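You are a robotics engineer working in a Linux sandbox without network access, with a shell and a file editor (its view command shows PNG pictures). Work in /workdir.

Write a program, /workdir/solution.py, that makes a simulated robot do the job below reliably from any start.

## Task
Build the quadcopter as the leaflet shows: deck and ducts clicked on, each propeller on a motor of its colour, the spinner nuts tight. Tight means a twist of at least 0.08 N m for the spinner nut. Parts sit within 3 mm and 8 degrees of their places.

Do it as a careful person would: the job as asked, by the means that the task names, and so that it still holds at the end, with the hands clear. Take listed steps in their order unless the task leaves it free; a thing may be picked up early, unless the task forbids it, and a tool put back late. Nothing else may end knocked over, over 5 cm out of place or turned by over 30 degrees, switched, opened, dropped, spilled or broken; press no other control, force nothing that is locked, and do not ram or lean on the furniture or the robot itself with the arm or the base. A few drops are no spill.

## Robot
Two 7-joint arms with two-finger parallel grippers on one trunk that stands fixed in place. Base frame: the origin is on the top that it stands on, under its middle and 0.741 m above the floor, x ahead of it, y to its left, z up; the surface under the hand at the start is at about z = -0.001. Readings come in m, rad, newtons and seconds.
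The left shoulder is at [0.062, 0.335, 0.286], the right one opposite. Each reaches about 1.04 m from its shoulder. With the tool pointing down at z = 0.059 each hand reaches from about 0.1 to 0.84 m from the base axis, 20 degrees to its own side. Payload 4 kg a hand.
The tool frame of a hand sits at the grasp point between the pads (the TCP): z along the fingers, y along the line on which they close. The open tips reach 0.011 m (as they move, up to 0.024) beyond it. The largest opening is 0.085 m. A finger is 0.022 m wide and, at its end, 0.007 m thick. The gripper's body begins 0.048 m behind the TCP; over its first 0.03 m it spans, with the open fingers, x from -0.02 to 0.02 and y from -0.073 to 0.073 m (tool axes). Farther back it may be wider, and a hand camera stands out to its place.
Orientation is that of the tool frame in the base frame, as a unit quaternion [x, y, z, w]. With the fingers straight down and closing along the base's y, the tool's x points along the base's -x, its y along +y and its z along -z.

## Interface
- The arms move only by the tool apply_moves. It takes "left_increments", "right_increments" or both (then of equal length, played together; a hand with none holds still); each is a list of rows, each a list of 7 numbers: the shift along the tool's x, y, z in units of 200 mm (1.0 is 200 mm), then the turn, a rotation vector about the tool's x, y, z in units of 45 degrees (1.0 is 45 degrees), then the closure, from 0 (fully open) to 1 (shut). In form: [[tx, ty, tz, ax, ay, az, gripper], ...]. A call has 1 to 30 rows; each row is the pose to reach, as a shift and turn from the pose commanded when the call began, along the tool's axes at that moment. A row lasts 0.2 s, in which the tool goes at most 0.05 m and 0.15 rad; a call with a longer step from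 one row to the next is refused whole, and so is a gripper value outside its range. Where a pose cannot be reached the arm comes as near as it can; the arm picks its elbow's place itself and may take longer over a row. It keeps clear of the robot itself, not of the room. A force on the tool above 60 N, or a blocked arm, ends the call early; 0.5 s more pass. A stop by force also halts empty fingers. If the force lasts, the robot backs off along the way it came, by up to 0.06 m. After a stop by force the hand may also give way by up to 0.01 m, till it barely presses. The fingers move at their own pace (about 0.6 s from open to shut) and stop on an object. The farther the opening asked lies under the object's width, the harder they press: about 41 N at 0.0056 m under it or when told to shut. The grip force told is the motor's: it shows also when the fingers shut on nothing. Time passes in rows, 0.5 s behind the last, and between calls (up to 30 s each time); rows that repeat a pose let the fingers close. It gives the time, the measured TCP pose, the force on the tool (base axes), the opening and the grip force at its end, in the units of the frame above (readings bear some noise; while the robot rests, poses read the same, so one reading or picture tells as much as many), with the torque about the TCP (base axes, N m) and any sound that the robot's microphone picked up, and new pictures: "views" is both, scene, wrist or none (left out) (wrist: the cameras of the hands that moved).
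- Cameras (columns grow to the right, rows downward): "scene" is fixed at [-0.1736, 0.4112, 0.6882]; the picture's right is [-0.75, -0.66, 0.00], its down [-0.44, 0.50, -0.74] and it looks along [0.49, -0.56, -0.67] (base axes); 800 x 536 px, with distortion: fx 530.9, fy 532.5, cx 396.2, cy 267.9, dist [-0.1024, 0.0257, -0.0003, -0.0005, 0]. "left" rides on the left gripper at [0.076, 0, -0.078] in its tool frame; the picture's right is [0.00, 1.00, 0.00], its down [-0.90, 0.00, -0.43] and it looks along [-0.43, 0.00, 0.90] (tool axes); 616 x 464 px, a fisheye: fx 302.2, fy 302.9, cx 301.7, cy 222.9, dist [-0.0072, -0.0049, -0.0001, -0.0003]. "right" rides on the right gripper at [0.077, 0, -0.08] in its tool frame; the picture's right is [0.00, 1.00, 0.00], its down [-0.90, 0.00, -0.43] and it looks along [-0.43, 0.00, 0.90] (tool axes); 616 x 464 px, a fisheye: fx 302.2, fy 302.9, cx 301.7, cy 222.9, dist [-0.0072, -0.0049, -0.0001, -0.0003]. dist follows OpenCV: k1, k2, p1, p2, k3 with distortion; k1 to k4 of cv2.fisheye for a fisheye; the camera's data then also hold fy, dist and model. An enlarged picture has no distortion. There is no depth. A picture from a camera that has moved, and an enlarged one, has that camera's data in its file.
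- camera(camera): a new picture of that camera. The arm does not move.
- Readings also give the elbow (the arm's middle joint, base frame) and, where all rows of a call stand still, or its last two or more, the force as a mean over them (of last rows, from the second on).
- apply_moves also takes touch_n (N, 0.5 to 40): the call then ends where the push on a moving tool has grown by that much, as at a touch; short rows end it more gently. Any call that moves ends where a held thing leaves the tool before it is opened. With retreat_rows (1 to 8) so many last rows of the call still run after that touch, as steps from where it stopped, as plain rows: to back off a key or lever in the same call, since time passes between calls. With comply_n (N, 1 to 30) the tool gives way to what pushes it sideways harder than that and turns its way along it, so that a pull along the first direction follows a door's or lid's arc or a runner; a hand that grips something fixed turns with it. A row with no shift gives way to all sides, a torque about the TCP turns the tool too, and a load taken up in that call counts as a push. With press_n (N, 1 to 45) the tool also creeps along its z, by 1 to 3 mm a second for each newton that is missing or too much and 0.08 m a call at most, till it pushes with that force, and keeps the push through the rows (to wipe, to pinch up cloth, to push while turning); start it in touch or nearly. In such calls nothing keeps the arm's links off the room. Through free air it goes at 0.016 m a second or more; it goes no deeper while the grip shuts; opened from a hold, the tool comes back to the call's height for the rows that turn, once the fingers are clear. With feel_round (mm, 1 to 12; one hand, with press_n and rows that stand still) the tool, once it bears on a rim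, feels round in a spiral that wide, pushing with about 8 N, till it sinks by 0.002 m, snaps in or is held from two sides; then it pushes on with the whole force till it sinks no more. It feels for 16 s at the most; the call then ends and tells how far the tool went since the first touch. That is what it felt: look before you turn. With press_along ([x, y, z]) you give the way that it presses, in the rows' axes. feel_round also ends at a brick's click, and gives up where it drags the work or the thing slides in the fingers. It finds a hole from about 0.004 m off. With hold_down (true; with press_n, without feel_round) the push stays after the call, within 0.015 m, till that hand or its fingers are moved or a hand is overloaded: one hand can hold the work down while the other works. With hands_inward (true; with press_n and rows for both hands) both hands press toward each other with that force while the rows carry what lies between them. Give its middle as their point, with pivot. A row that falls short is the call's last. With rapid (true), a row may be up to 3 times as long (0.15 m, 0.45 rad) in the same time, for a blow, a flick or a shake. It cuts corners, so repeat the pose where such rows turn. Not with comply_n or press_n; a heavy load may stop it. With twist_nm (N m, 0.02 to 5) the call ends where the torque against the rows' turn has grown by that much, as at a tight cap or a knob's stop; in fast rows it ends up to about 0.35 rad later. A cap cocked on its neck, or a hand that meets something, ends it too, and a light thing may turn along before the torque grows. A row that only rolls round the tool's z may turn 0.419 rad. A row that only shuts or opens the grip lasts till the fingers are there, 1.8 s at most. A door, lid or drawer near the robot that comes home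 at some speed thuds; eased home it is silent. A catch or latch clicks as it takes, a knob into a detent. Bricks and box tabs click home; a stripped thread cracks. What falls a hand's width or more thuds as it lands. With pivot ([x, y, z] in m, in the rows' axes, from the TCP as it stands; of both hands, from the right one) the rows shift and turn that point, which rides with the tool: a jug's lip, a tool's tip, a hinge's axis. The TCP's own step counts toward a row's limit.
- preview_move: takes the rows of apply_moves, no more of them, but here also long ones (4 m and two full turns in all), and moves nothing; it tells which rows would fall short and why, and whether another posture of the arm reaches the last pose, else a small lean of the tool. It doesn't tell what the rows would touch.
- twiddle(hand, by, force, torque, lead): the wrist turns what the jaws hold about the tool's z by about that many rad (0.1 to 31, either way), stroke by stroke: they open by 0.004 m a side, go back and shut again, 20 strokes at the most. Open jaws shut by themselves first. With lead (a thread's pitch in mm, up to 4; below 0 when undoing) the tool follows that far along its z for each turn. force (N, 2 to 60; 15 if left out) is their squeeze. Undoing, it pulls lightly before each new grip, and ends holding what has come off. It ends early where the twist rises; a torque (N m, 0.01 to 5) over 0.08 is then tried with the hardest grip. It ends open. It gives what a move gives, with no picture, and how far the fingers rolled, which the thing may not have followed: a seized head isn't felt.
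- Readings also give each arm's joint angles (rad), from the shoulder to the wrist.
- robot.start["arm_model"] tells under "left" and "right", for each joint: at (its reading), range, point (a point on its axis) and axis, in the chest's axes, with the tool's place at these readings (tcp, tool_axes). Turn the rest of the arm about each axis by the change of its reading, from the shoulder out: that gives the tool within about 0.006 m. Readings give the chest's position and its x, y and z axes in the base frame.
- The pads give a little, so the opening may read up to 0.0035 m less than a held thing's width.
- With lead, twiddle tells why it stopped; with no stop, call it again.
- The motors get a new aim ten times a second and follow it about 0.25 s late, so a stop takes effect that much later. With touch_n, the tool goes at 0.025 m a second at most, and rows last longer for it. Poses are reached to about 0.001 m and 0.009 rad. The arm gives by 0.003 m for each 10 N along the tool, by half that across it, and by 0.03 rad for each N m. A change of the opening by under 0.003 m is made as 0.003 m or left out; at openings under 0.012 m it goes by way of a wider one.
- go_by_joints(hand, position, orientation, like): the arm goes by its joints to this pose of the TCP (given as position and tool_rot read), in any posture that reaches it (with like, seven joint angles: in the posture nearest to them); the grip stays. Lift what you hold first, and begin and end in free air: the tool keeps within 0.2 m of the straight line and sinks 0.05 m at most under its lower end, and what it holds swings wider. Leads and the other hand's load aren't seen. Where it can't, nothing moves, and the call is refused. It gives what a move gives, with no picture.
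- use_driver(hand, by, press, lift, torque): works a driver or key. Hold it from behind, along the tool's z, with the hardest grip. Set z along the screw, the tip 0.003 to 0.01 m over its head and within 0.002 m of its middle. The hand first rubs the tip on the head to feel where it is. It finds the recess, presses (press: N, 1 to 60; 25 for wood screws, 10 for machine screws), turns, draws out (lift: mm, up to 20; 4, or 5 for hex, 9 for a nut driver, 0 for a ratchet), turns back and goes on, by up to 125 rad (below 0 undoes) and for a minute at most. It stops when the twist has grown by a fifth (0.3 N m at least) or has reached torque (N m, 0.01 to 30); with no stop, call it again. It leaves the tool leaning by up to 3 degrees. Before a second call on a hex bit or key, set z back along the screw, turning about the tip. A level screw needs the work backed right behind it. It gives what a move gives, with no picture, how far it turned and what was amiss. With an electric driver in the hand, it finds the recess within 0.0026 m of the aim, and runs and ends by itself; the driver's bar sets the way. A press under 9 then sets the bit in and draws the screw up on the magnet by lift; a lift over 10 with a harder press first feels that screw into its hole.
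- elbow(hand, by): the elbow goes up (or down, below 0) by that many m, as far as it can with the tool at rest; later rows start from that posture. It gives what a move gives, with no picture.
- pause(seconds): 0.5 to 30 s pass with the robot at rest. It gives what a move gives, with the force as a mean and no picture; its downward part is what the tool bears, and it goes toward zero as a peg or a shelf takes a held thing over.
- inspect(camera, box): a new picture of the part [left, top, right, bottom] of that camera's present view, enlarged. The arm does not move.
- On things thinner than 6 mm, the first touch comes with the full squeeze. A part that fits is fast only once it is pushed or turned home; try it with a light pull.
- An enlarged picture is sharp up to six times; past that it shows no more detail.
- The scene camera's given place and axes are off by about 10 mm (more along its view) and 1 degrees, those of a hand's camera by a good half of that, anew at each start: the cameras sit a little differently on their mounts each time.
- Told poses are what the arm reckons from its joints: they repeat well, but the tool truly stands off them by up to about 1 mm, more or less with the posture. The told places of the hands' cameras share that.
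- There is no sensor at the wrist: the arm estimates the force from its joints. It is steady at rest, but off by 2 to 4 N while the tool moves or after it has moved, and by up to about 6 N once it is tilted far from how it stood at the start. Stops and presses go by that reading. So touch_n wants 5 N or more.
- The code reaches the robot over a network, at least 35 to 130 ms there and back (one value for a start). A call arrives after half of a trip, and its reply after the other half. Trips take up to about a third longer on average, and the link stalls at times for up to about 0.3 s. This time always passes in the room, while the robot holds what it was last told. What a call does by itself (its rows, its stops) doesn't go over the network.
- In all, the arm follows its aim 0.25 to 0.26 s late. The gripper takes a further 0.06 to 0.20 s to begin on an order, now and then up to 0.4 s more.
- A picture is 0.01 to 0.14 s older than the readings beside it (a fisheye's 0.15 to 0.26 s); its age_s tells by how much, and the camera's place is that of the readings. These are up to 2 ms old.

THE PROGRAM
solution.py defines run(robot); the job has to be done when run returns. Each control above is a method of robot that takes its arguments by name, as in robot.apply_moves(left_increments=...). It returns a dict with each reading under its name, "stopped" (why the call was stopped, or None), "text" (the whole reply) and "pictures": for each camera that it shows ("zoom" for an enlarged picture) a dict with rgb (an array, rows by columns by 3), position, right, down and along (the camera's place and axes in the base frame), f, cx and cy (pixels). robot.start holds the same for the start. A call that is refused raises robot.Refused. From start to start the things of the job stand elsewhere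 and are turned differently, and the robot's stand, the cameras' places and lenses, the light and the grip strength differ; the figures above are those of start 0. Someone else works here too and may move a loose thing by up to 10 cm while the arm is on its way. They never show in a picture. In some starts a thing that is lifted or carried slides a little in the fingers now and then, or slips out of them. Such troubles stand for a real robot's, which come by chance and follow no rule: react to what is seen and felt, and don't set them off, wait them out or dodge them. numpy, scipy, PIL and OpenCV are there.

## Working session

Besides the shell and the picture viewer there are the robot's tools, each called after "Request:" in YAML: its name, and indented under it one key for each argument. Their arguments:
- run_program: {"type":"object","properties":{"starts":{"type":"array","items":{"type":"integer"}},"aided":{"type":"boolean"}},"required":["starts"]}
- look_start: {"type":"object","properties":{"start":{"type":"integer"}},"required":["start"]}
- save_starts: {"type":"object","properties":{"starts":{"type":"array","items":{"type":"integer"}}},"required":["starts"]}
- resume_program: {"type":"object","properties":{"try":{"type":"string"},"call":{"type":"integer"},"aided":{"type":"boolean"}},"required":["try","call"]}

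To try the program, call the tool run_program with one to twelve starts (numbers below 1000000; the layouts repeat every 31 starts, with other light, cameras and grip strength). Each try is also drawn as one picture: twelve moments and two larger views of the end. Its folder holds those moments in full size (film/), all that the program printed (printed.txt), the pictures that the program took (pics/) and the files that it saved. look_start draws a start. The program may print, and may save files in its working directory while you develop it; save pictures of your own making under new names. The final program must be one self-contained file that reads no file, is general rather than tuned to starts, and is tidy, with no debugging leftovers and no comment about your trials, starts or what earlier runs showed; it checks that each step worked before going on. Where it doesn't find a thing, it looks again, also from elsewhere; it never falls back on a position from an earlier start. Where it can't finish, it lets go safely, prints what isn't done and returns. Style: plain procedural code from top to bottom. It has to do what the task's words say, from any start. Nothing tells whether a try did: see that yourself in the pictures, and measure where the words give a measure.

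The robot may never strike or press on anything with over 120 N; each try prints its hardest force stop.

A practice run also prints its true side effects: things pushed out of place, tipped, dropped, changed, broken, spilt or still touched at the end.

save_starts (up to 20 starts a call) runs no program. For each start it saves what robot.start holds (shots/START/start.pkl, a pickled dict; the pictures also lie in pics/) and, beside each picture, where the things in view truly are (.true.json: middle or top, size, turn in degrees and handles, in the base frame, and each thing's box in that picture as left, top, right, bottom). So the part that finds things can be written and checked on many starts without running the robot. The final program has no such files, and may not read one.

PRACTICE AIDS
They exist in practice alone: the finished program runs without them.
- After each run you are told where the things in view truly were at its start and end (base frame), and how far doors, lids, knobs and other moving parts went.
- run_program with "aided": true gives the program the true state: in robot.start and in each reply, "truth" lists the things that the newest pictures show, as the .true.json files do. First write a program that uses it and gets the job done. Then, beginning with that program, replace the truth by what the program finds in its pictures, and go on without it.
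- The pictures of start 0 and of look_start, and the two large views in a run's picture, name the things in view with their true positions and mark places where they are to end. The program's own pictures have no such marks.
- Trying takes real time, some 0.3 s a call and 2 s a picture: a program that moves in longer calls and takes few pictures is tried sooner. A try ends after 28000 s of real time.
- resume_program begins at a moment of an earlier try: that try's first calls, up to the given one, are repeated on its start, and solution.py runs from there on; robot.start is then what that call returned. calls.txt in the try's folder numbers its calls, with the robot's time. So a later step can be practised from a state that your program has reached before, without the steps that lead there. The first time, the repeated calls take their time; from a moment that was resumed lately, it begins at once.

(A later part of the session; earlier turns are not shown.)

```bash
cd /workdir && cat src/d_vision.py
```

```text
# ---------------------------------------------------------------- pictures

def project(view, points):
    local = (points - view["pose"][:3, 3]) @ view["pose"][:3, :3]
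    x, y, z = local[..., 0], local[..., 1], local[..., 2]
    if view.get("model") == "fisheye":
        r = np.hypot(x, y) + 1e-9
        theta = np.arctan2(r, z)
        scale = theta * np.polyval([*view["dist"][::-1], 1], np.minimum(theta, 1.5) ** 2) / r
    else:
        scale = 1 / np.maximum(z, 1e-3)
    return np.stack([view["cx"] + view["f"] * x * scale, view["cy"] + view.get("fy", view["f"]) * y * scale], -1)


def in_picture(view, pixels, margin=0):
    rows, columns = view["rgb"].shape[:2]
    return ((pixels >= margin) & (pixels <= np.array([columns, rows]) - 1 - margin)).all(-1)


def sample(image, pixels):
    """The image at a two-dimensional array of pixels."""
    return cv2.remap(image, np.clip(pixels, -9, 9999).astype(np.float32), None, cv2.INTER_LINEAR,
                     borderMode=cv2.BORDER_REPLICATE)


def edge_offsets(view, points, normals, reach):
    """How far along its normal each contour sample finds an edge, and how clear that edge is (0 to 1)."""
    rays = points - view["pose"][:3, 3]
    pixel = np.median(np.linalg.norm(rays, axis=1)) / view["f"]
    step = max(0.7 * pixel, reach / 12)
    count = int(np.ceil(reach / step)) + 3
    offsets = np.arange(-count, count + 1) * step
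    image = cv2.GaussianBlur(view["rgb"].astype(np.float32), (0, 0), max(0.8, 0.7 * step / pixel))
    line = points[:, None] + offsets[None, :, None] * normals[:, None]
    along = np.cross(normals, unit(rays))[:, None]
    profile = sum(sample(image, project(view, line + k * along)) for k in (-0.3, 0, 0.3)) / 3 + 14
    change = (profile[:, 2:] - profile[:, :-2]) / ndimage.uniform_filter1d(profile, 15, axis=1)[:, 1:-1]
    light = change.mean(2, keepdims=True)
    strength = np.sqrt(light[..., 0] ** 2 + 3 * ((change - light) ** 2).sum(2))
    before, middle, after, offsets = strength[:, :-2], strength[:, 1:-1], strength[:, 2:], offsets[2:-2]
    clear = middle ** 2 / (middle ** 2 + 0.06 ** 2) * (middle > before) * (middle >= after)
    best = np.arange(len(points)), (clear * np.sqrt(middle) * np.exp(-(offsets / reach) ** 2)).argmax(1)
    fine = 0.5 * (before - after)[best] / np.minimum((before + after - 2 * middle)[best], -1e-6)
    return offsets[best[1]] + step * np.clip(fine, -0.5, 0.5), clear[best]


def chroma(rgb):
    level = np.log(cv2.GaussianBlur(rgb.astype(np.float32), (0, 0), 0.9) + 4)
    return level[..., [0, 2]] - level[..., [1]]


def colour_mask(view, colour):
    if "masks" not in view:
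        a, b = np.moveaxis(chroma(view["rgb"]) - np.float32(view["cast"]), 2, 0)
        hue, depth = (np.degrees(np.arctan2(-b, a)) + 60) % 360 - 60, np.hypot(a, b)
        warm, stray = 0.45 * a - 0.89 * b, np.abs(0.89 * a + 0.45 * b)
        lit = cv2.blur(view["rgb"].max(2), (3, 3)) > 16
        masks = {name: lit & (hue > low) & (hue < high) & (depth > least) for name, (low, high, least) in HUES.items()}
        masks["grey"] = (warm < 0.26) & (depth < 0.33)
        masks["wood"] = lit & (warm > 0.29) & (warm < 0.85) & (stray < 0.14)
        view["masks"] = {name: mask.astype(np.uint8) * 255 for name, mask in masks.items()}
    return view["masks"][colour]


def visible_patches(model, pose, view, others=()):
    """The places where a part should show its colour; a mirror shows that of the table where it looks down."""
    eye = view["pose"][:3, 3]
    points, normals = apply(pose, model["patches"][:, :3]), model["patches"][:, 3:6] @ pose[:3, :3].T
    rays = unit(eye - points)
    facing = (rays * normals).sum(1)
    seen = (facing > 0.35) & (normals[:, 2] > -0.2) & in_picture(view, project(view, points))
    if model["mirror"]:
        seen &= 2 * facing * normals[:, 2] - rays[:, 2] > 0.3
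    seen[seen] = ~hidden((points + 0.5 * normals)[seen], eye, [(model, pose), *others, *view["bodies"]])
    return points[seen], model["patches"][seen, 6].astype(int)


def colour_match(view, points, colours):
    """The share of the patches that show their colour; points holds one row of places for each trial."""
    total = np.zeros(len(points))
    for index in set(colours):
        total += sample(colour_mask(view, COLOURS[index]), project(view, points[:, colours == index])).sum(1) / 255
    return total / max(len(colours), 1)


def edge_directions(view, blur):
    """A picture of the edges' doubled direction, widened by blur pixels so that near misses still score."""
    level = cv2.GaussianBlur(np.log(view["rgb"].astype(np.float32) + 14), (0, 0), blur)
    light = level.mean(2, keepdims=True)
    level = 0.58 * light + 1.7 * (level - light)
    gx, gy = (cv2.Sobel(level, -1, *order) * (2.5 * blur / 8) for order in ((1, 0), (0, 1)))
    xx, yy, xy = (gx * gx).sum(2), (gy * gy).sum(2), (gx * gy).sum(2)
    peak = cv2.dilate(xx + yy, np.ones((2 * int(2 * blur) + 1,) * 2, np.uint8))
    return (np.stack([xx - yy, 2 * xy], -1) / (np.sqrt(peak * (xx + yy)) + 0.12 ** 2)[..., None]).astype(np.float32)


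def search(model, guesses, view, reach, step, axes=(X, Y), others=(), keep=3):
    """Slides each guess over a grid along two axes and returns the poses that suit the picture best."""
    pixel = np.linalg.norm(guesses[0][:3, 3] - view["pose"][:3, 3]) / view["f"]
    directions = edge_directions(view, max(1.0, 0.55 * step / pixel))
    ticks = np.arange(-np.ceil(reach / step), np.ceil(reach / step) + 1) * step
    grid = np.array([a * axes[0] + b * axes[1] for a in ticks for b in ticks if np.hypot(a, b) <= reach + step])[:, None]
    found = []
    for guess in guesses:
        points, normals = contours(model, guess, view, others)
        if len(points) < 12:
            continue
        stride = len(points) // 160 + 1
        points, normals = points[::stride], normals[::stride]
        nx, ny = unit(project(view, points + normals) - project(view, points)).T
        seen = sample(directions, project(view, points + grid))
        score = np.maximum(seen[..., 0] * (nx * nx - ny * ny) + seen[..., 1] * 2 * nx * ny, 0).mean(1)
        patches, colours = visible_patches(model, guess, view, others)
        score += 0.6 * colour_match(view, patches + grid, colours)
        found.append((score.max(), shift(*grid[score.argmax(), 0]) @ guess))
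    best = []
    for _, pose in sorted(found, key=lambda entry: -entry[0]):
        if all(gap(pose, other)[0] > 4 or gap(pose, other)[1] > 20 * DEG for other in best):
            best.append(pose)
        if len(best) == keep:
            break
    return best


def fit(model, pose, views, spread, axes=HERE, others=(), reaches=(1.5, 0.9, 0.55, 0.35)):
    """Draws the model onto the edges in the views. Spread is how far (mm, then degrees) it is expected to move.

    Returns the pose, the shares of the edges and of the colours that agree, and what the pictures alone tell.
    """
    first = pose
    basis = np.kron(np.eye(2), axes[:3, :3])
    prior = basis @ np.diag((np.array(spread) * [1, 1, 1, DEG, DEG, DEG]) ** -2.0) @ basis.T
    for reach in reaches:
        rows, offsets, clear, scales = [], [], [], []
        for view in views:
            points, normals = contours(model, pose, view, others)
            if len(points) >= 12:
                pixel = np.median(np.linalg.norm(points - view["pose"][:3, 3], axis=1)) / view["f"]
                offset, clarity = edge_offsets(view, points, normals, max(reach, 2.2 * pixel))
                rows.append(np.hstack([normals, np.cross(points - pose[:3, 3], normals)]))
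                offsets.append(offset)
                clear.append(clarity)
                scales.append(np.full(len(points), max(reach, 2.2 * pixel)))
        if not rows:
            return {"pose": first, "edges": 0.0, "colours": 0.0, "score": 0.0, "certainty": np.zeros((6, 6))}
        rows, offsets, clear, scales = np.vstack(rows), np.hstack(offsets), np.hstack(clear), np.hstack(scales)
        back = np.r_[first[:3, 3] - pose[:3, 3], rotvec_of(first @ inverse(pose))]
        motion = np.zeros(6)
        for softness in (1, 0.7, 0.5, 0.4, 0.4, 0.4):
            weights = clear / (1 + ((offsets - rows @ motion) / (softness * scales)) ** 2) ** 2 / (0.12 + 0.25 * scales) ** 2
            certainty = rows.T @ (rows * weights[:, None])
            motion = np.linalg.solve(certainty + prior, rows.T @ (weights * offsets) + prior @ back)
        pose = nudged(pose, motion)
    edges = np.mean((clear > 0.3) * np.exp(-((offsets - rows @ motion) / (0.8 * scales)) ** 2))
    patches = [(view, *visible_patches(model, pose, view, others)) for view in views]
    agreeing = sum(len(colours) * colour_match(view, points[None], colours)[0] for view, points, colours in patches)
    colours = agreeing / max(1, sum(len(entry[2]) for entry in patches))
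    return {"pose": pose, "edges": edges, "colours": colours, "score": edges * min(1.0, 0.3 + colours), "certainty": certainty}


def best_fit(model, poses, views, spread, **more):
    fits = [fit(model, pose, views, spread, **more) for pose in poses]
    return max(fits, key=lambda result: result["score"], default={"score": 0.0, "edges": 0.0, "colours": 0.0})
```

```bash
cd /workdir && cat src/e_arms.py
```

```text
# ---------------------------------------------------------------- what is known of the robot and the room

OVERHEAD = 76
LEAFLET = 240
SLIDE = 42
CELL = 4.0
CELLS = np.moveaxis(np.mgrid[-200:1000:CELL, -1000:760:CELL, 0:1], 0, 3)[:, :, 0]
world = {}


def note(reply):
    """Keeps the readings of a reply."""
    world["readings"].update({key: value for key, value in reply.items() if key != "pictures"})
    heard = [line for line in reply["text"].splitlines() if line.startswith("heard")]
    world["snapped"] |= any("snap" in line or "click" in line for line in heard)
    return reply


def reading(hand, name):
    return np.array(world["readings"][f"{hand}_{name}"], float)


def tool_pose(hand):
    return shift(*1000 * reading(hand, "position")) @ turn(Rotation.from_quat(reading(hand, "tool_rot")).as_rotvec())


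def opening_of(hand):
    return 1000 * float(reading(hand, "opening"))


def joints_of(hand):
    return reading(hand, "joint angles")


def other_hand(hand):
    return "left" if hand == "right" else "right"


def told_pose(picture):
    axes = Rotation.from_matrix(np.array([picture["right"], picture["down"], picture["along"]]).T)
    return shift(*1000 * np.array(picture["position"])) @ turn(axes.as_rotvec())


def set_up(robot):
    world.clear()
    world.update(robot=robot, readings={}, arms={}, views=[], fixtures=[], room=None, taken=[], slot=None, table=0.0,
                 snapped=False, foreign=np.False_, dice=np.random.default_rng(0))
    world["things"] = [{"kind": name, "pose": None, "state": "lost", "faint": False, "failures": []}
                       for name, facts in KINDS.items() for _ in range(facts["count"])]
    note(robot.start)
    chest = shift(*1000 * np.array(robot.start["chest position"]))
    chest[:3, :3] = np.array(robot.start["chest axes"]).T
    for hand in HANDS:
        told, picture = robot.start["arm_model"][hand], robot.start["pictures"][hand]
        world["arms"][hand] = {
            "at": np.array(told["at"]), "range": np.array(told["range"]), "tool": tool_pose(hand), "aim": tool_pose(hand), "samples": 1,
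            "points": apply(chest, 1000 * np.array(told["point"])), "axes": unit(np.array(told["axis"]) @ chest[:3, :3].T),
            "lens": picture, "mount": inverse(tool_pose(hand)) @ told_pose(picture), "error": np.eye(4),
            "cast": np.zeros(2), "wood": 0, "table": 0.0, "closure": 0.0, "load": None, "width": 0.0,
            "parked": False, "calibrated": False}
        home = shift(290, 70, 340) @ pointing(0.3) if hand == "left" else shift(340, 80, 580) @ pointing(0.25, 0.35)
        world["arms"][hand]["home"] = posture(hand, shift(*shoulder_of(hand)[:2]) @ home)
    world["fixtures"].append((stand_model(), HERE, 8))


# ---------------------------------------------------------------- reach

def forward(hand, joints):
    """For rows of joint angles: the tool's poses, and a point on each joint's axis with that axis."""
    arm = world["arms"][hand]
    change = np.atleast_2d(joints) - arm["at"]
    steps = np.tile(np.eye(4), (len(change), 7, 1, 1))
    steps[..., :3, :3] = Rotation.from_rotvec((change[..., None] * arm["axes"]).reshape(-1, 3)).as_matrix().reshape(-1, 7, 3, 3)
    steps[..., :3, 3] = arm["points"] - np.einsum("nkij,kj->nki", steps[..., :3, :3], arm["points"])
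    for k in range(1, 7):
        steps[:, k] = steps[:, k - 1] @ steps[:, k]
    points = np.einsum("nkij,kj->nki", steps[..., :3, :3], arm["points"]) + steps[..., :3, 3]
    return steps[:, 6] @ arm["tool"], points, np.einsum("nkij,kj->nki", steps[..., :3, :3], arm["axes"])


def shoulder_of(hand):
    points = world["arms"][hand]["points"]
    return np.r_[points[0, :2], points[1, 2]]


def in_reach(hand, pose):
    wrist = apply(pose, -309.5 * Z) - shoulder_of(hand)
    return 262 < np.linalg.norm(wrist) < 722 and np.hypot(*wrist[:2]) > 150


def rough_postures(hand, pose):
    """The two postures with the elbow up that bring the tool near a pose, the one with the easier wrist first."""
    wrist = apply(pose, -309.5 * Z) - shoulder_of(hand)
    span, sense = np.linalg.norm(wrist), np.sign(world["arms"][hand]["axes"][0, 2])
    lean = np.arccos(wrist[2] / span) - np.arccos((421 ** 2 + span ** 2 - 314 ** 2) / (2 * 421 * span))
    arm = [sense * np.arctan2(wrist[1], wrist[0]), lean, 0, np.arccos((span ** 2 - 421 ** 2 - 314 ** 2) / (2 * 421 * 314))]
    rest = inverse(forward(hand, arm + [0, 0, 0])[0][0]) @ pose
    rolls, pitch = -sense * np.arctan2([rest[1, 2], rest[2, 1]], [rest[0, 2], -rest[2, 0]]), np.arccos(np.clip(rest[2, 2], -1, 1))
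    both = np.r_[arm, rolls[0], -pitch, rolls[1]], np.r_[arm, wrap(rolls[0] + PI), pitch, wrap(rolls[1] + PI)]
    return sorted(both, key=lambda joints: abs(joints[4]) - 0.5 * np.sign(joints[5]))


def limits_of(hand):
    return world["arms"][hand]["range"].T + np.outer([1, -1], [0.12, 0.05, 1.5, 0.04, 0.4, 0.06, 0.15])


def posture(hand, pose, like=None, swivel=0.0):
    """Joint angles that put the tool at the pose, or None: like some given ones, or else with the elbow up and swivelled."""
    if not in_reach(hand, pose):
        return None
    limits, firmness = limits_of(hand), np.array([0, 0, 1, 0, 0.08, 0, 0])
    for joints in rough_postures(hand, pose) if like is None else [like]:
        if (np.abs(np.clip(joints, *limits) - joints) > 0.3 + abs(swivel)).any():
            continue
        wish = swivel * np.eye(7)[2] if like is None else like
        for _ in range(20):
            tool, points, axes = (value[0] for value in forward(hand, joints))
            error = np.r_[(pose[:3, 3] - tool[:3, 3]) / 300, rotvec_of(pose @ inverse(tool))]
            jacobian = np.hstack([np.cross(axes, tool[:3, 3] - points) / 300, axes]).T
            step = np.linalg.solve(jacobian.T @ jacobian + 2e-4 * np.diag(firmness + 0.1),
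                                   jacobian.T @ error + 2e-4 * firmness * (wish - joints))
            joints = joints + step * min(1, 0.5 / (np.abs(step).max() + 1e-9))
            if np.abs(step).max() < 0.004:
                break
        joints = wrap(joints) if like is None else joints
        if (np.clip(joints, *limits) == joints).all() and np.linalg.norm(error) < 0.01:
            return joints
    return None


def pointing(yaw, tilt=0.0):
    """The tool pointing down with its camera toward yaw; a tilt above zero brings the camera on top."""
    return turn(Z * yaw) @ turn(X * PI) @ turn(Y * tilt)


# ---------------------------------------------------------------- keeping clear

def tip_reach(opening):
    """How far the finger tips stand beyond the TCP."""
    return np.sqrt(57.15 ** 2 - (opening / 2 - 5.4) ** 2) - 32.4


def hand_balls(opening):
    """Balls (x, y, z, radius) that fill the gripper in the tool's axes."""
    half, tip, balls = opening / 2, tip_reach(opening), []
    for side in (-1, 1):
        balls += [(x, side * (half + y), tip - 1, 1) for x in (-10, -5, 0, 5, 10) for y in (1, 6)]
        balls += [(x, side * (half + 3.5), tip - z, 3.5) for x in (-7.5, 7.5) for z in (5, 11, 18, 26, 34)]
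        balls += [(0, side * (half + 7.5), tip - z, 6) for z in (10, 20, 30)]
        balls += [(x, side * (half + 9), tip - 45, 8.5) for x in (-9, 9)]
        for x, y, z in np.linspace((7, half + 25, tip - 51), (10, min(56 + half / 4, 64), -62 - 0.54 * half), 5):
            balls += [(x, side * y, z, 8.5), (-x, side * y, z, 8.5)]
        balls += [(0, side * 45, -77, 15), (0, side * (half / 2 + 10), -58, 20), (0, side * 23, -85, 22), (57, side * 30, -155, 22)]
    balls += [(-41, 0, -93, 20), (-41, 0, -112, 20), (81, 0, -98, 22), (55, 0, -114, 12), (57, 0, -155, 22)]
    return np.array(balls + [(0, 0, -z, 41) for z in (125, 160, 200, 240, 275)], float)


def balls_on_tool(tools, opening, load=None):
    """For rows of tool poses: the centres of the balls that fill the gripper and outline its load, and their radii.

    The load is a thing and its pose in the tool's axes.
    """
    balls, tools = hand_balls(opening), np.asarray(tools)
    if load:
        rim = apply(load[1], model_of(load[0]["kind"])["edges"][::5, :3])
        balls = np.vstack([balls, np.c_[rim, np.zeros(len(rim))]])
    return np.einsum("nij,kj->nki", tools[:, :3, :3], balls[:, :3]) + tools[:, None, :3, 3], balls[:, 3]


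def balls_on_links(hand, joints):
    """For rows of joint angles: the centres of the balls that fill the arm, and their radii; the last twelve are its base."""
    _, points, axes = forward(hand, joints)
    centres, radii = [], []
    for joint, radius in ((5, 42), (3, 50), (1, 50)):
        centres += [points[:, [joint]] + side * 22 * axes[:, [joint]] for side in (-1, 1)]
        radii += [radius] * 2
        if joint > 1:
            centres += [points[:, [joint]] * (1 - t) + points[:, [joint - 2]] * t for t in np.arange(1, 7) / 7]
            radii += [radius] * 6
    centres += [np.tile([*shoulder_of(hand)[:2], z], (len(points), 1, 1)) for z in range(240, 0, -30)]
    return np.concatenate(centres, 1), np.array(radii + [49] * 8)


def arm_balls(hand, joints, opening):
    """The balls of the gripper and the arm together."""
    parts = balls_on_tool(forward(hand, joints)[0], opening), balls_on_links(hand, joints)
    return tuple(np.hstack(values) for values in zip(*parts))


def distance_to(model, pose, points):
    local = apply(inverse(pose), points)
    nearest = np.full(len(points), 1e4)
    for at, hx, hy, corner, z0, z1, wall in model["solids"]:
        x, y, z = apply(at, local).T
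        dx, dy, dz = np.abs(x) - hx, np.abs(y) - hy, np.maximum(z0 - z, z - z1)
        side = np.hypot(np.maximum(dx, 0), np.maximum(dy, 0)) + np.minimum(np.maximum(dx, dy), 0) - corner
        side = np.maximum(side, -side - wall)
        nearest = np.minimum(nearest, np.hypot(np.maximum(side, 0), np.maximum(dz, 0)) + np.minimum(np.maximum(side, dz), 0))
    return nearest


def stand_model():
    """The camera mast between the arms and the plates under them."""
    model = new_model()
    add_solid(model, HERE, 112, 112, 56, -20, 100)
    add_solid(model, shift(-30), 190, 64, 10, 60, 135)
    add_solid(model, shift(0, 0, 80) @ turn(-Y * 15 * DEG), 60, 60, 30, 0, 700)
    add_solid(model, shift(-130), 200, 200, 30, 700, 950)
    for hand in HANDS:
        add_solid(model, shift(*shoulder_of(hand)[:2]), 92, 92, 0, -20, -4)
    return finished(model)


def middle_of(thing, pose=None):
    return apply(thing["pose"] if pose is None else pose, KINDS[thing["kind"]]["height"] / 2 * Z)


def on_map(values, points):
    return ndimage.map_coordinates(values, ((points - CELLS[0, 0])[:, :2] / CELL).T, order=1, mode="nearest")


def room_distance(points):
    """The distance to the walls, to the leaflets that lean back from the bare top, and to whatever else stands on it."""
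    room, height = world["room"], points[:, 2] - world["table"]
    if room is None:
        return height - 280
    depth, side = (points @ room["axes"])[:, :2].T
    leaning = on_map(room["leaflets"], points + (10 - 0.57 * np.clip(height, 0, 270))[:, None] * room["axes"][:, 0]) - 1
    return np.min([side - room["right"] + 2, room["back"] - depth + 2, np.maximum(leaning, height - 275),
                   np.maximum(on_map(room["clutter"], points), height - 135)], axis=0)


def room_round(hand, points, sizes, ignore, berth, rival_joints, floor):
    """The room (mm) that balls of a hand or its arm have beyond the berth. Below zero is too near.

    The other arm counts as parked unless its joint angles are given. Floor is a least height over the table.
    """
    room = np.minimum(points[:, 2] - world["arms"][hand]["table"] - floor + 2, room_distance(points)) - berth
    for model, pose, margin in world["fixtures"]:
        room = np.minimum(room, distance_to(model, pose, points) - max(margin, min(berth, 8)))
    for thing in things_of(None, "loose") + things_of(None, "seated") * all(skipped["kind"] != "frame" for skipped in ignore):
        if not any(thing is skipped for skipped in ignore):
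            near = np.linalg.norm(points - middle_of(thing), axis=1) < KINDS[thing["kind"]]["radius"] + sizes + berth + 30
            if near.any():
                room[near] = np.minimum(room[near], distance_to(KINDS[thing["kind"]]["model"], thing["pose"], points[near]) - berth)
    rival = other_hand(hand)
    theirs, radii = arm_balls(rival, world["arms"][rival]["home"] if rival_joints is None else rival_joints, opening_of(rival))
    apart = cdist(points, theirs[0, radii > 8]) - radii[radii > 8]
    return np.minimum(room, apart.min(1) - 30) - sizes


def hand_room(hand, tools, opening, load=None, ignore=(), berth=1.0, rival_joints=None, floor=0.0):
    """For rows of tool poses: the room that the gripper and its load have."""
    centres, radii = balls_on_tool(tools, opening, load)
    points, sizes = centres.reshape(-1, 3), np.tile(radii + 1.5 * (radii > 8), len(centres))
    offsets = points - shoulder_of(hand)
    base = np.minimum(np.hypot(np.hypot(*offsets.T[:2]), np.maximum(offsets[:, 2], 0)) - 52, np.linalg.norm(offsets, axis=1) - 80)
    room = room_round(hand, points, sizes, [*ignore, *(load or ())[:1]], berth, rival_joints, floor)
    return np.minimum(room, base - sizes - berth).reshape(len(centres), -1).min(1)


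def arm_room(hand, joints, berth=1.0, rival_joints=None):
    """For rows of joint angles: the room that the arm's links have; they keep farther off than the hand."""
    centres, radii = balls_on_links(hand, joints)
    sizes = np.tile(radii[:-12] + 20, len(centres))
    return room_round(hand, centres[:, :-12].reshape(-1, 3), sizes, (), berth, rival_joints, 0).reshape(len(centres), -1).min(1)


def free_posture(hand, poses, berth=1.0):
    """Joint angles for the first of some nearby poses, from which the arm's links stay clear in all of them; or None."""
    for swivel in (0, 0.4, -0.4, 0.8, -0.8, 1.2, -1.2) if all(in_reach(hand, pose) for pose in poses) else ():
        first = posture(hand, poses[0], swivel=swivel)
        if first is not None and arm_room(hand, first, berth)[0] >= 0:
            others = [posture(hand, pose, first) for pose in poses[1:]]
            if all(joints is not None and arm_room(hand, joints, berth)[0] >= 0 for joints in others):
                return first
    return None


def clear_posture(hand, poses, opening, load=None, ignore=(), berth=1.0):
    """Like free_posture, but the hand has to be clear too."""
    if all(in_reach(hand, pose) for pose in poses) and hand_room(hand, poses, opening, load, ignore, berth).min() >= 0:
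        return free_posture(hand, poses, berth)
    return None


def can_glide(hand, pose, ignore=()):
    """Whether hand and arm stay clear if they go on from where they are to a nearby pose."""
    joints = posture(hand, pose, joints_of(hand))
    return (joints is not None and arm_room(hand, joints)[0] > -10
            and hand_room(hand, [pose], opening_of(hand), ignore=ignore)[0] > -2)


def between(a, b):
    return np.linspace(a, b, int(np.abs((b - a) * [1, 1, 0.6, 1, 0.6, 0.6, 0.25]).max() / 0.03) + 3)


def detours(hand, ends):
    """Postures to head for from either end of a way, by turns: first above and behind the ends, then ever farther off."""
    tools, dice = forward(hand, ends)[0], world["dice"]
    for (up, back), k in itertools.product(((60, 0), (160, 0), (30, 60), (60, 150)), range(2)):
        yield posture(hand, shift(0, 0, up) @ tools[k] @ shift(0, 0, -back), ends[k])
    for spread in np.linspace(0.3, 1.2, 70):
        for k in range(2):
            aside = spread * np.r_[dice.normal(0, 100, 2), dice.uniform(20, 300), dice.normal(0, 0.4, 3)]
            yield posture(hand, nudged(tools[k], aside), ends[k])
        for k in range(2):
            yield ends[k] + spread * dice.normal(0, 0.6, 7)
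        for k in range(2):
            mixture = np.clip(dice.uniform(-0.5, 1.3, 7), 0, 1)
            yield ends[k] + mixture * ((ends[1 - k] if dice.uniform() < 0.5 else world["arms"][hand]["home"]) - ends[k])


def find_route(hand, goal):
    """Postures from the present one to the goal with a free straight way from each to the next, or None.

    The way stays high and gives everything a wide berth, except near an end that is itself low or tight.
    """
    ends, rival, opening, load = [joints_of(hand), goal], joints_of(other_hand(hand)), opening_of(hand), world["arms"][hand]["load"]

    def room(path):
        tools = forward(hand, path)[0]
        centres, radii = balls_on_tool(tools, opening, load)
        height = (centres[..., 2] - radii).min(1) - world["table"] - OVERHEAD
        return np.c_[hand_room(hand, tools, opening, load, (), 10, rival), arm_room(hand, path, 10, rival), height], tools[:, :3, 3]

    def farthest(a, b):
        path = between(a, b)
        spare, places = room(path)
        least = tight - [1.5, 3, 10] + np.maximum(cdist(places, end_places)[..., None] - [150, 150, 0], 0) * [0.06, 0.06, 0.7]
        blocked = np.flatnonzero((spare < np.minimum(least.min(1), 0)).any(1))
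        return b if not len(blocked) else path[blocked[0] - 2] if blocked[0] > 2 else None

    def grow(tree, toward):
        way = min(tree, key=lambda way: np.linalg.norm((way[-1] - toward) * [1, 1.5, 0.6, 1, 0.6, 0.6, 0.25]))
        reached = farthest(way[-1], toward)
        if reached is not None:
            tree.append([*way, reached])
        return reached

    tight, end_places = room(ends)
    if farthest(*ends) is goal:
        return ends
    trees = [[[end]] for end in ends]
    for k, joints in enumerate(detours(hand, ends)):
        node = None if joints is None else grow(trees[k % 2], np.clip(joints, *limits_of(hand)))
        if node is not None and grow(trees[1 - k % 2], node) is node:
            ahead, route = trees[0][-1][1:] + trees[1][-1][-2::-1], ends[:1]
            while ahead:
                skip = next((n for n in range(len(ahead) - 1, 0, -1) if farthest(route[-1], ahead[n]) is ahead[n]), 0)
                route, ahead = [*route, ahead[skip]], ahead[skip + 1:]
            return route
    return None


# ---------------------------------------------------------------- moving

def track_aim(hand, aim=None):
    """Keeps up with the commanded pose, from which rows count; aim is where the last call should have left it.

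    The joints move in steps, so the readings scatter round that pose and are averaged.
    """
    arm, told = world["arms"][hand], tool_pose(hand)
    if aim is None or gap(aim, told)[0] > 1.6 or gap(aim, told)[1] > 0.012:
        arm.update(aim=told, samples=0)
    else:
        arm["samples"] = min(arm["samples"] + 1, 3 if gap(aim, arm["aim"])[0] > 100 else 6)
        arm["aim"] = nudged(aim, np.r_[told[:3, 3] - aim[:3, 3], rotvec_of(told @ inverse(aim))] / arm["samples"])


def send(hand, poses, **options):
    """Takes the tool through the poses; the reply tells if it was stopped."""
    arm = world["arms"][hand]
    for first in range(0, len(poses), 30):
        part = poses[first:first + 30]
        steps = [inverse(arm["aim"]) @ pose for pose in part]
        rows = [np.r_[step[:3, 3] / 200, rotvec_of(step) / (PI / 4), arm["closure"]].tolist() for step in steps]
        reply = note(world["robot"].apply_moves(**{f"{hand}_increments": rows}, **options))
        track_aim(hand, None if reply["stopped"] or "press_n" in options else part[-1])
        if reply["stopped"] or gap(tool_pose(hand), part[-1])[0] > 8 or gap(tool_pose(hand), part[-1])[1] > 0.03:
            break
    return reply


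def glide(hand, pose, step=15.0, **options):
    """Goes to the pose in a straight line, by so many mm a row."""
    start = world["arms"][hand]["aim"]
    distance, angle = gap(start, pose)
    count = int(max(distance / step, angle / 0.1)) + 1
    motion = np.r_[pose[:3, 3] - start[:3, 3], rotvec_of(pose @ inverse(start))]
    return send(hand, [nudged(start, motion * (k + 1) / count) for k in range(count)] + [pose], **options)


def arrive(hand, pose, step=8.0):
    return not glide(hand, pose, step)["stopped"] and gap(tool_pose(hand), pose)[0] < 2


def set_opening(hand, opening):
    arm = world["arms"][hand]
    arm["closure"] = float(np.clip(1 - opening / 85.5, 0, 1))
    return send(hand, [arm["aim"]])


def swing(hand, joints, pose=None):
    """Goes to a posture by the joints, in stages so short that the tool stays near a straight line."""
    start = joints_of(hand)
    tools = forward(hand, np.linspace(start, joints, 9))[0]
    places, pose = tools[:, :3, 3], tools[-1] if pose is None else pose
    if np.linalg.norm(places - np.linspace(places[0], places[-1], 9), axis=1).max() > 140 or places[:, 2].min() < places[::8, 2].min() - 30:
        return swing(hand, (start + joints) / 2) and swing(hand, joints, pose)
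    try:
        reply = note(world["robot"].go_by_joints(hand=hand, position=(pose[:3, 3] / 1000).tolist(), like=joints.tolist(),
                                                 orientation=Rotation.from_matrix(pose[:3, :3]).as_quat().tolist()))
    except world["robot"].Refused:
        if np.abs(joints - start).max() > 0.6:
            return swing(hand, (start + joints) / 2) and swing(hand, joints, pose)
        return not send(hand, [*forward(hand, between(start, joints))[0], pose])["stopped"] and gap(tool_pose(hand), pose)[0] < 2
    track_aim(hand, None if reply["stopped"] else pose)
    return not reply["stopped"]


def travel(hand, pose, *onward):
    """Takes the tool to a pose in free air, ready to glide onward, along a way that keeps clear of everything known."""
    world["arms"][hand]["parked"] = False
    ready = free_posture(hand, [*onward, pose])
    goal = None if ready is None else posture(hand, pose, ready)
    route = None if goal is None else find_route(hand, goal)
    return route is not None and all(swing(hand, joints) for joints in route[1:-1]) and swing(hand, goal, pose)


def park(hand):
    """Puts an arm where it is out of the other one's way."""
    arm = world["arms"][hand]
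    if not arm["parked"]:
        arm["parked"] = travel(hand, forward(hand, arm["home"])[0][0])
    return arm["parked"]
```

```bash
cd /workdir && cat src/f_measure.py
```

```text
# ---------------------------------------------------------------- measuring

def gripper_model(opening):
    """What the gripper hides from its camera."""
    model, half, tip = new_model(), opening / 2, tip_reach(opening)
    for side in (-1, 1):
        add_solid(model, shift(0, side * (half + 3.5)), 23.4, 8.2, 0, tip - 40, tip + 0.7)
        add_solid(model, shift(0, side * (half + 9)), 20, 12, 0, tip - 40, tip - 1)
        add_solid(model, shift(0, side * (half + 36)), 30, 72, 0, -80, tip - 33)
    add_solid(model, HERE, 60, 90, 0, -200, -52)
    return finished(model)


def camera_at(hand, tool):
    """The hand's camera as it would stand with the tool at a pose."""
    arm = world["arms"][hand]
    return {**arm["lens"], "pose": tool @ arm["mount"] @ arm["error"], "bodies": [(gripper_model(opening_of(hand)), tool)]}


def balance(hand, picture):
    """Learns how far a camera's colours are off, from the picture that shows most of the wooden top before the robot."""
    arm, camera = world["arms"][hand], camera_at(hand, tool_pose(hand))
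    cells = CELLS[(np.abs(CELLS - [275, 0, 0]) < [175, 260, 1]).all(2)]
    cells = cells[in_picture(camera, project(camera, cells), 20) & ~hidden(cells, camera["pose"][:3, 3], camera["bodies"])]
    if len(cells) > arm["wood"]:
        arm.update(wood=len(cells), cast=np.median(sample(chroma(picture["rgb"]), project(camera, cells)[None])[0], 0) - WOOD)


def view_of(hand, picture):
    arm, told = world["arms"][hand], told_pose(picture)
    tool = told @ inverse(arm["mount"])
    if arm["load"]:
        move_thing(arm["load"][0], tool @ arm["load"][1])
    return {**picture, "hand": hand, "told": told, "tool": tool, "pose": told @ arm["error"], "cast": arm["cast"],
            "bodies": [(gripper_model(opening_of(hand)), tool)]}


def close_up(hand, points, margin):
    """An enlarged picture of some points in the room and a margin round them."""
    camera = camera_at(hand, tool_pose(hand))
    rows, columns = camera["rgb"].shape[:2]
    pixels = project(camera, np.atleast_2d(points))
    margin *= camera["f"] / np.linalg.norm(np.atleast_2d(points) - camera["pose"][:3, 3], axis=1).min()
    half = int(np.clip(np.ptp(pixels, axis=0).max() / 2 + margin, 45, 190))
    u, v = (int(value) for value in np.clip((pixels.min(0) + pixels.max(0)) / 2, half, [columns - half, 0.86 * rows - half]))
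    reply = world["robot"].inspect(camera=hand, box=[u - half, v - half, u + half, v + half])
    return view_of(hand, reply["pictures"]["zoom"])


def portrait(hand, model, pose, margin):
    """An enlarged picture of what the hand's camera should see of a part."""
    points = contours(model, pose, camera_at(hand, tool_pose(hand)))[0]
    return close_up(hand, points if len(points) else pose[:3, 3], margin)


def things_of(name, *states):
    return [thing for thing in world["things"] if name in (None, thing["kind"]) and (not states or thing["state"] in states)]


def move_thing(thing, pose):
    """Notes a new pose; what sits on the frame goes with it."""
    thing["pose"] = pose
    for part in world["things"]:
        if thing["kind"] == "frame" and part["state"] == "seated":
            part["pose"] = pose @ part["on_frame"]


def model_of(name):
    """The model to look for; that of the frame includes the parts that sit on it."""
    model = KINDS[name]["model"]
    for thing in world["things"]:
        if name == "frame" and thing["state"] == "seated":
            part, at = KINDS[thing["kind"]]["model"], thing["on_frame"]
            model = {**model, "solids": model["solids"] + [(solid[0] @ inverse(at), *solid[1:]) for solid in part["solids"]]}
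            for key, ways in (("edges", (3, 6)), ("limbs", (3,)), ("patches", (3,))):
                rows = part[key].copy()
                rows[:, :3] = apply(at, rows[:, :3])
                for k in ways:
                    rows[:, k:k + 3] = rows[:, k:k + 3] @ at[:3, :3].T
                model[key] = np.vstack([model[key], rows])
    return model


def neighbours(thing, place):
    """The other parts that may hide some of a thing at a place."""
    reach = KINDS[thing["kind"]]["radius"] + 70
    return [(KINDS[other["kind"]]["model"], other["pose"]) for other in world["things"]
            if other is not thing and other["state"] != "lost" and (thing["kind"], other["state"]) != ("frame", "seated")
            and np.linalg.norm(middle_of(other) - place) < reach + KINDS[other["kind"]]["radius"]]


def turned(name, pose, rotvec):
    """The pose turned about the part's middle."""
    middle = apply(pose, KINDS[name]["height"] / 2 * Z)
    return shift(*middle) @ turn(rotvec) @ shift(*-middle) @ pose


def at_rest(name, pose, table):
    """The nearest pose in which the part lies flat on the table or its holder; None if it lies askew."""
    for rest in KINDS[name]["rests"]:
        flat = turn(Z * yaw_of(pose @ inverse(rest))) @ rest
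        flat[:3, 3] = *pose[:2, 3], table + rest[2, 3]
        distance, angle = gap(flat, pose)
        if distance < 5 and angle < 7 * DEG:
            return flat
    return None


def agrees(found, least=0.52):
    return found["edges"] > least and found["edges"] + found["colours"] / 3 > 0.74


def sight(hand, thing, reach):
    """Measures a resting part anew, up to reach from where it was; False if it is not there."""
    name = thing["kind"]
    model = model_of(name)
    view, others = portrait(hand, model, thing["pose"], reach + 3), neighbours(thing, middle_of(thing))
    flat = at_rest(name, thing["pose"], world["arms"][hand]["table"])
    pose, spread = (thing["pose"], (4, 4, 2, 6, 6, 8)) if flat is None else (flat, (4, 4, 0.3, 0.1, 0.1, 8))
    step = 1.5 / KINDS[name]["radius"]
    guesses = [turned(name, pose, Z * k * step) for k in range(-5, 6)]
    found = fit(model, pose, [view], spread, others=others)
    if found["edges"] < 0.65 or gap(found["pose"], pose)[0] > 1.2:
        starts = search(model, guesses, view, reach, 1.2, others=others)
        found = best_fit(model, starts + [pose], [view], spread, others=others)
    if agrees(found):
        move_thing(thing, found["pose"])
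    return agrees(found)


def sight_load(hand):
    """Measures how a part sits in the hand; False if it is not there."""
    arm = world["arms"][hand]
    thing, held = arm["load"]
    name = thing["kind"]
    model = model_of(name)
    view = portrait(hand, model, tool_pose(hand) @ held, 8)
    tool, pose = view["tool"], thing["pose"]
    found = fit(model, pose, [view], (1.5, 0.5, 0.3, 1, 2, 4), axes=tool)
    if found["edges"] < 0.68 or gap(found["pose"], pose)[0] > 1.2:
        rolls = range(-20, 21, 4) if name in ("orange", "green") else [0]
        guesses = [turned(name, shift(*z * tool[:3, 2]) @ pose @ turn(Z * roll * DEG), pitch * DEG * tool[:3, 1])
                   for pitch in range(-20, 21, 5) for z in (-2, 0, 2, 4, 6) for roll in rolls]
        starts = search(model, guesses, view, 6, 1.0, axes=(tool[:3, 0], tool[:3, 1] / 4))
        found = best_fit(model, starts + [pose], [view], (2, 0.5, 1.5, 1, 5, 4), axes=tool)
    if agrees(found):
        arm["load"] = thing, inverse(tool) @ found["pose"]
        move_thing(thing, found["pose"])
    return agrees(found)


def solve_mount(hand, sightings, pose):
    """The error of the camera's mount and the flat pose of a part that reconcile several sightings of it."""
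    def error_of(values):
        return shift(*values[:3]) @ turn(values[3:6] / 200)

    def pose_of(values):
        return shift(*values[6:9]) @ turn(Z * values[9] / 200)

    def misfit(values):
        rows = [values[:6] / [5, 5, 5, 2, 2, 2]]
        for view, found in sightings:
            seen = view["told"] @ error_of(values) @ inverse(view["pose"]) @ found["pose"]
            doubt = 4 * np.linalg.inv(found["certainty"] + 1e-6 * np.eye(6)) + np.diag([0.15] * 3 + [0.002] * 3) ** 2
            difference = np.r_[seen[:3, 3] - values[6:9], rotvec_of(seen @ inverse(pose_of(values)))]
            rows.append(np.linalg.solve(np.linalg.cholesky(doubt), difference))
        return np.hstack(rows)

    solution = least_squares(misfit, np.r_[np.zeros(6), pose[:3, 3], 200 * yaw_of(pose)], loss="soft_l1", f_scale=2)
    return error_of(solution.x), pose_of(solution.x), np.abs(solution.fun).max()


def calibrate(hand, thing):
    """Learns how the hand's camera sits on its mount, and the table's height, by looking at one part from all sides."""
    arm, name, sightings, mounts = world["arms"][hand], thing["kind"], [], []
    middle, model = middle_of(thing), model_of(name)
    bearing = np.arctan2(*(middle - shoulder_of(hand))[1::-1])
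    stands = [shift(*middle) @ pointing(bearing + yaw * DEG, tilt * DEG) @ shift(-aside, 0, -height) for yaw, tilt, aside, height in
              ((0, 0, 30, 190), (115, 0, 0, 75), (0, 0, 0, 75), (-115, 0, 0, 75), (-90, -18, 0, 85), (-90, 25, 0, 85),
               (0, 25, 0, 85), (0, -18, 0, 85))]
    stands = [stand for stand in stands if clear_posture(hand, [stand], 85, berth=10) is not None][:6]
    if len(stands) < 5 or not park(other_hand(hand)):
        return False
    pose, error = thing["pose"], arm["error"]
    for stand in stands:
        if travel(hand, stand):
            view = close_up(hand, middle_of(thing, pose), KINDS[name]["radius"] + 24)
            view["pose"] = view["told"] @ error
            guesses = [shift(0, 0, z) @ turned(name, pose, Z * a * DEG) for a in (-3, 3) for z in (-9, 0, 9)]
            starts = search(model, guesses, view, 28, 2, keep=1)
            found = best_fit(model, starts, [view], (8, 8, 8, 2, 2, 8), reaches=(3, 1.5, 0.9, 0.55, 0.35))
            if not agrees(found):
                thing["state"] = "lost"
                return False
            sightings.append((view, found))
            mounts.append(inverse(tool_pose(hand)) @ view["told"])
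            error, pose, worst = solve_mount(hand, sightings, pose)
    if len(sightings) < 5 or worst > 8:
        return False
    mount = shift(*np.mean(mounts, 0)[:3, 3]) @ turn(np.mean([rotvec_of(mount) for mount in mounts], 0))
    arm.update(error=error, mount=mount, table=pose[2, 3], calibrated=True)
    world["table"] = np.mean([arm["table"] for arm in world["arms"].values() if arm["calibrated"]])
    return True
```

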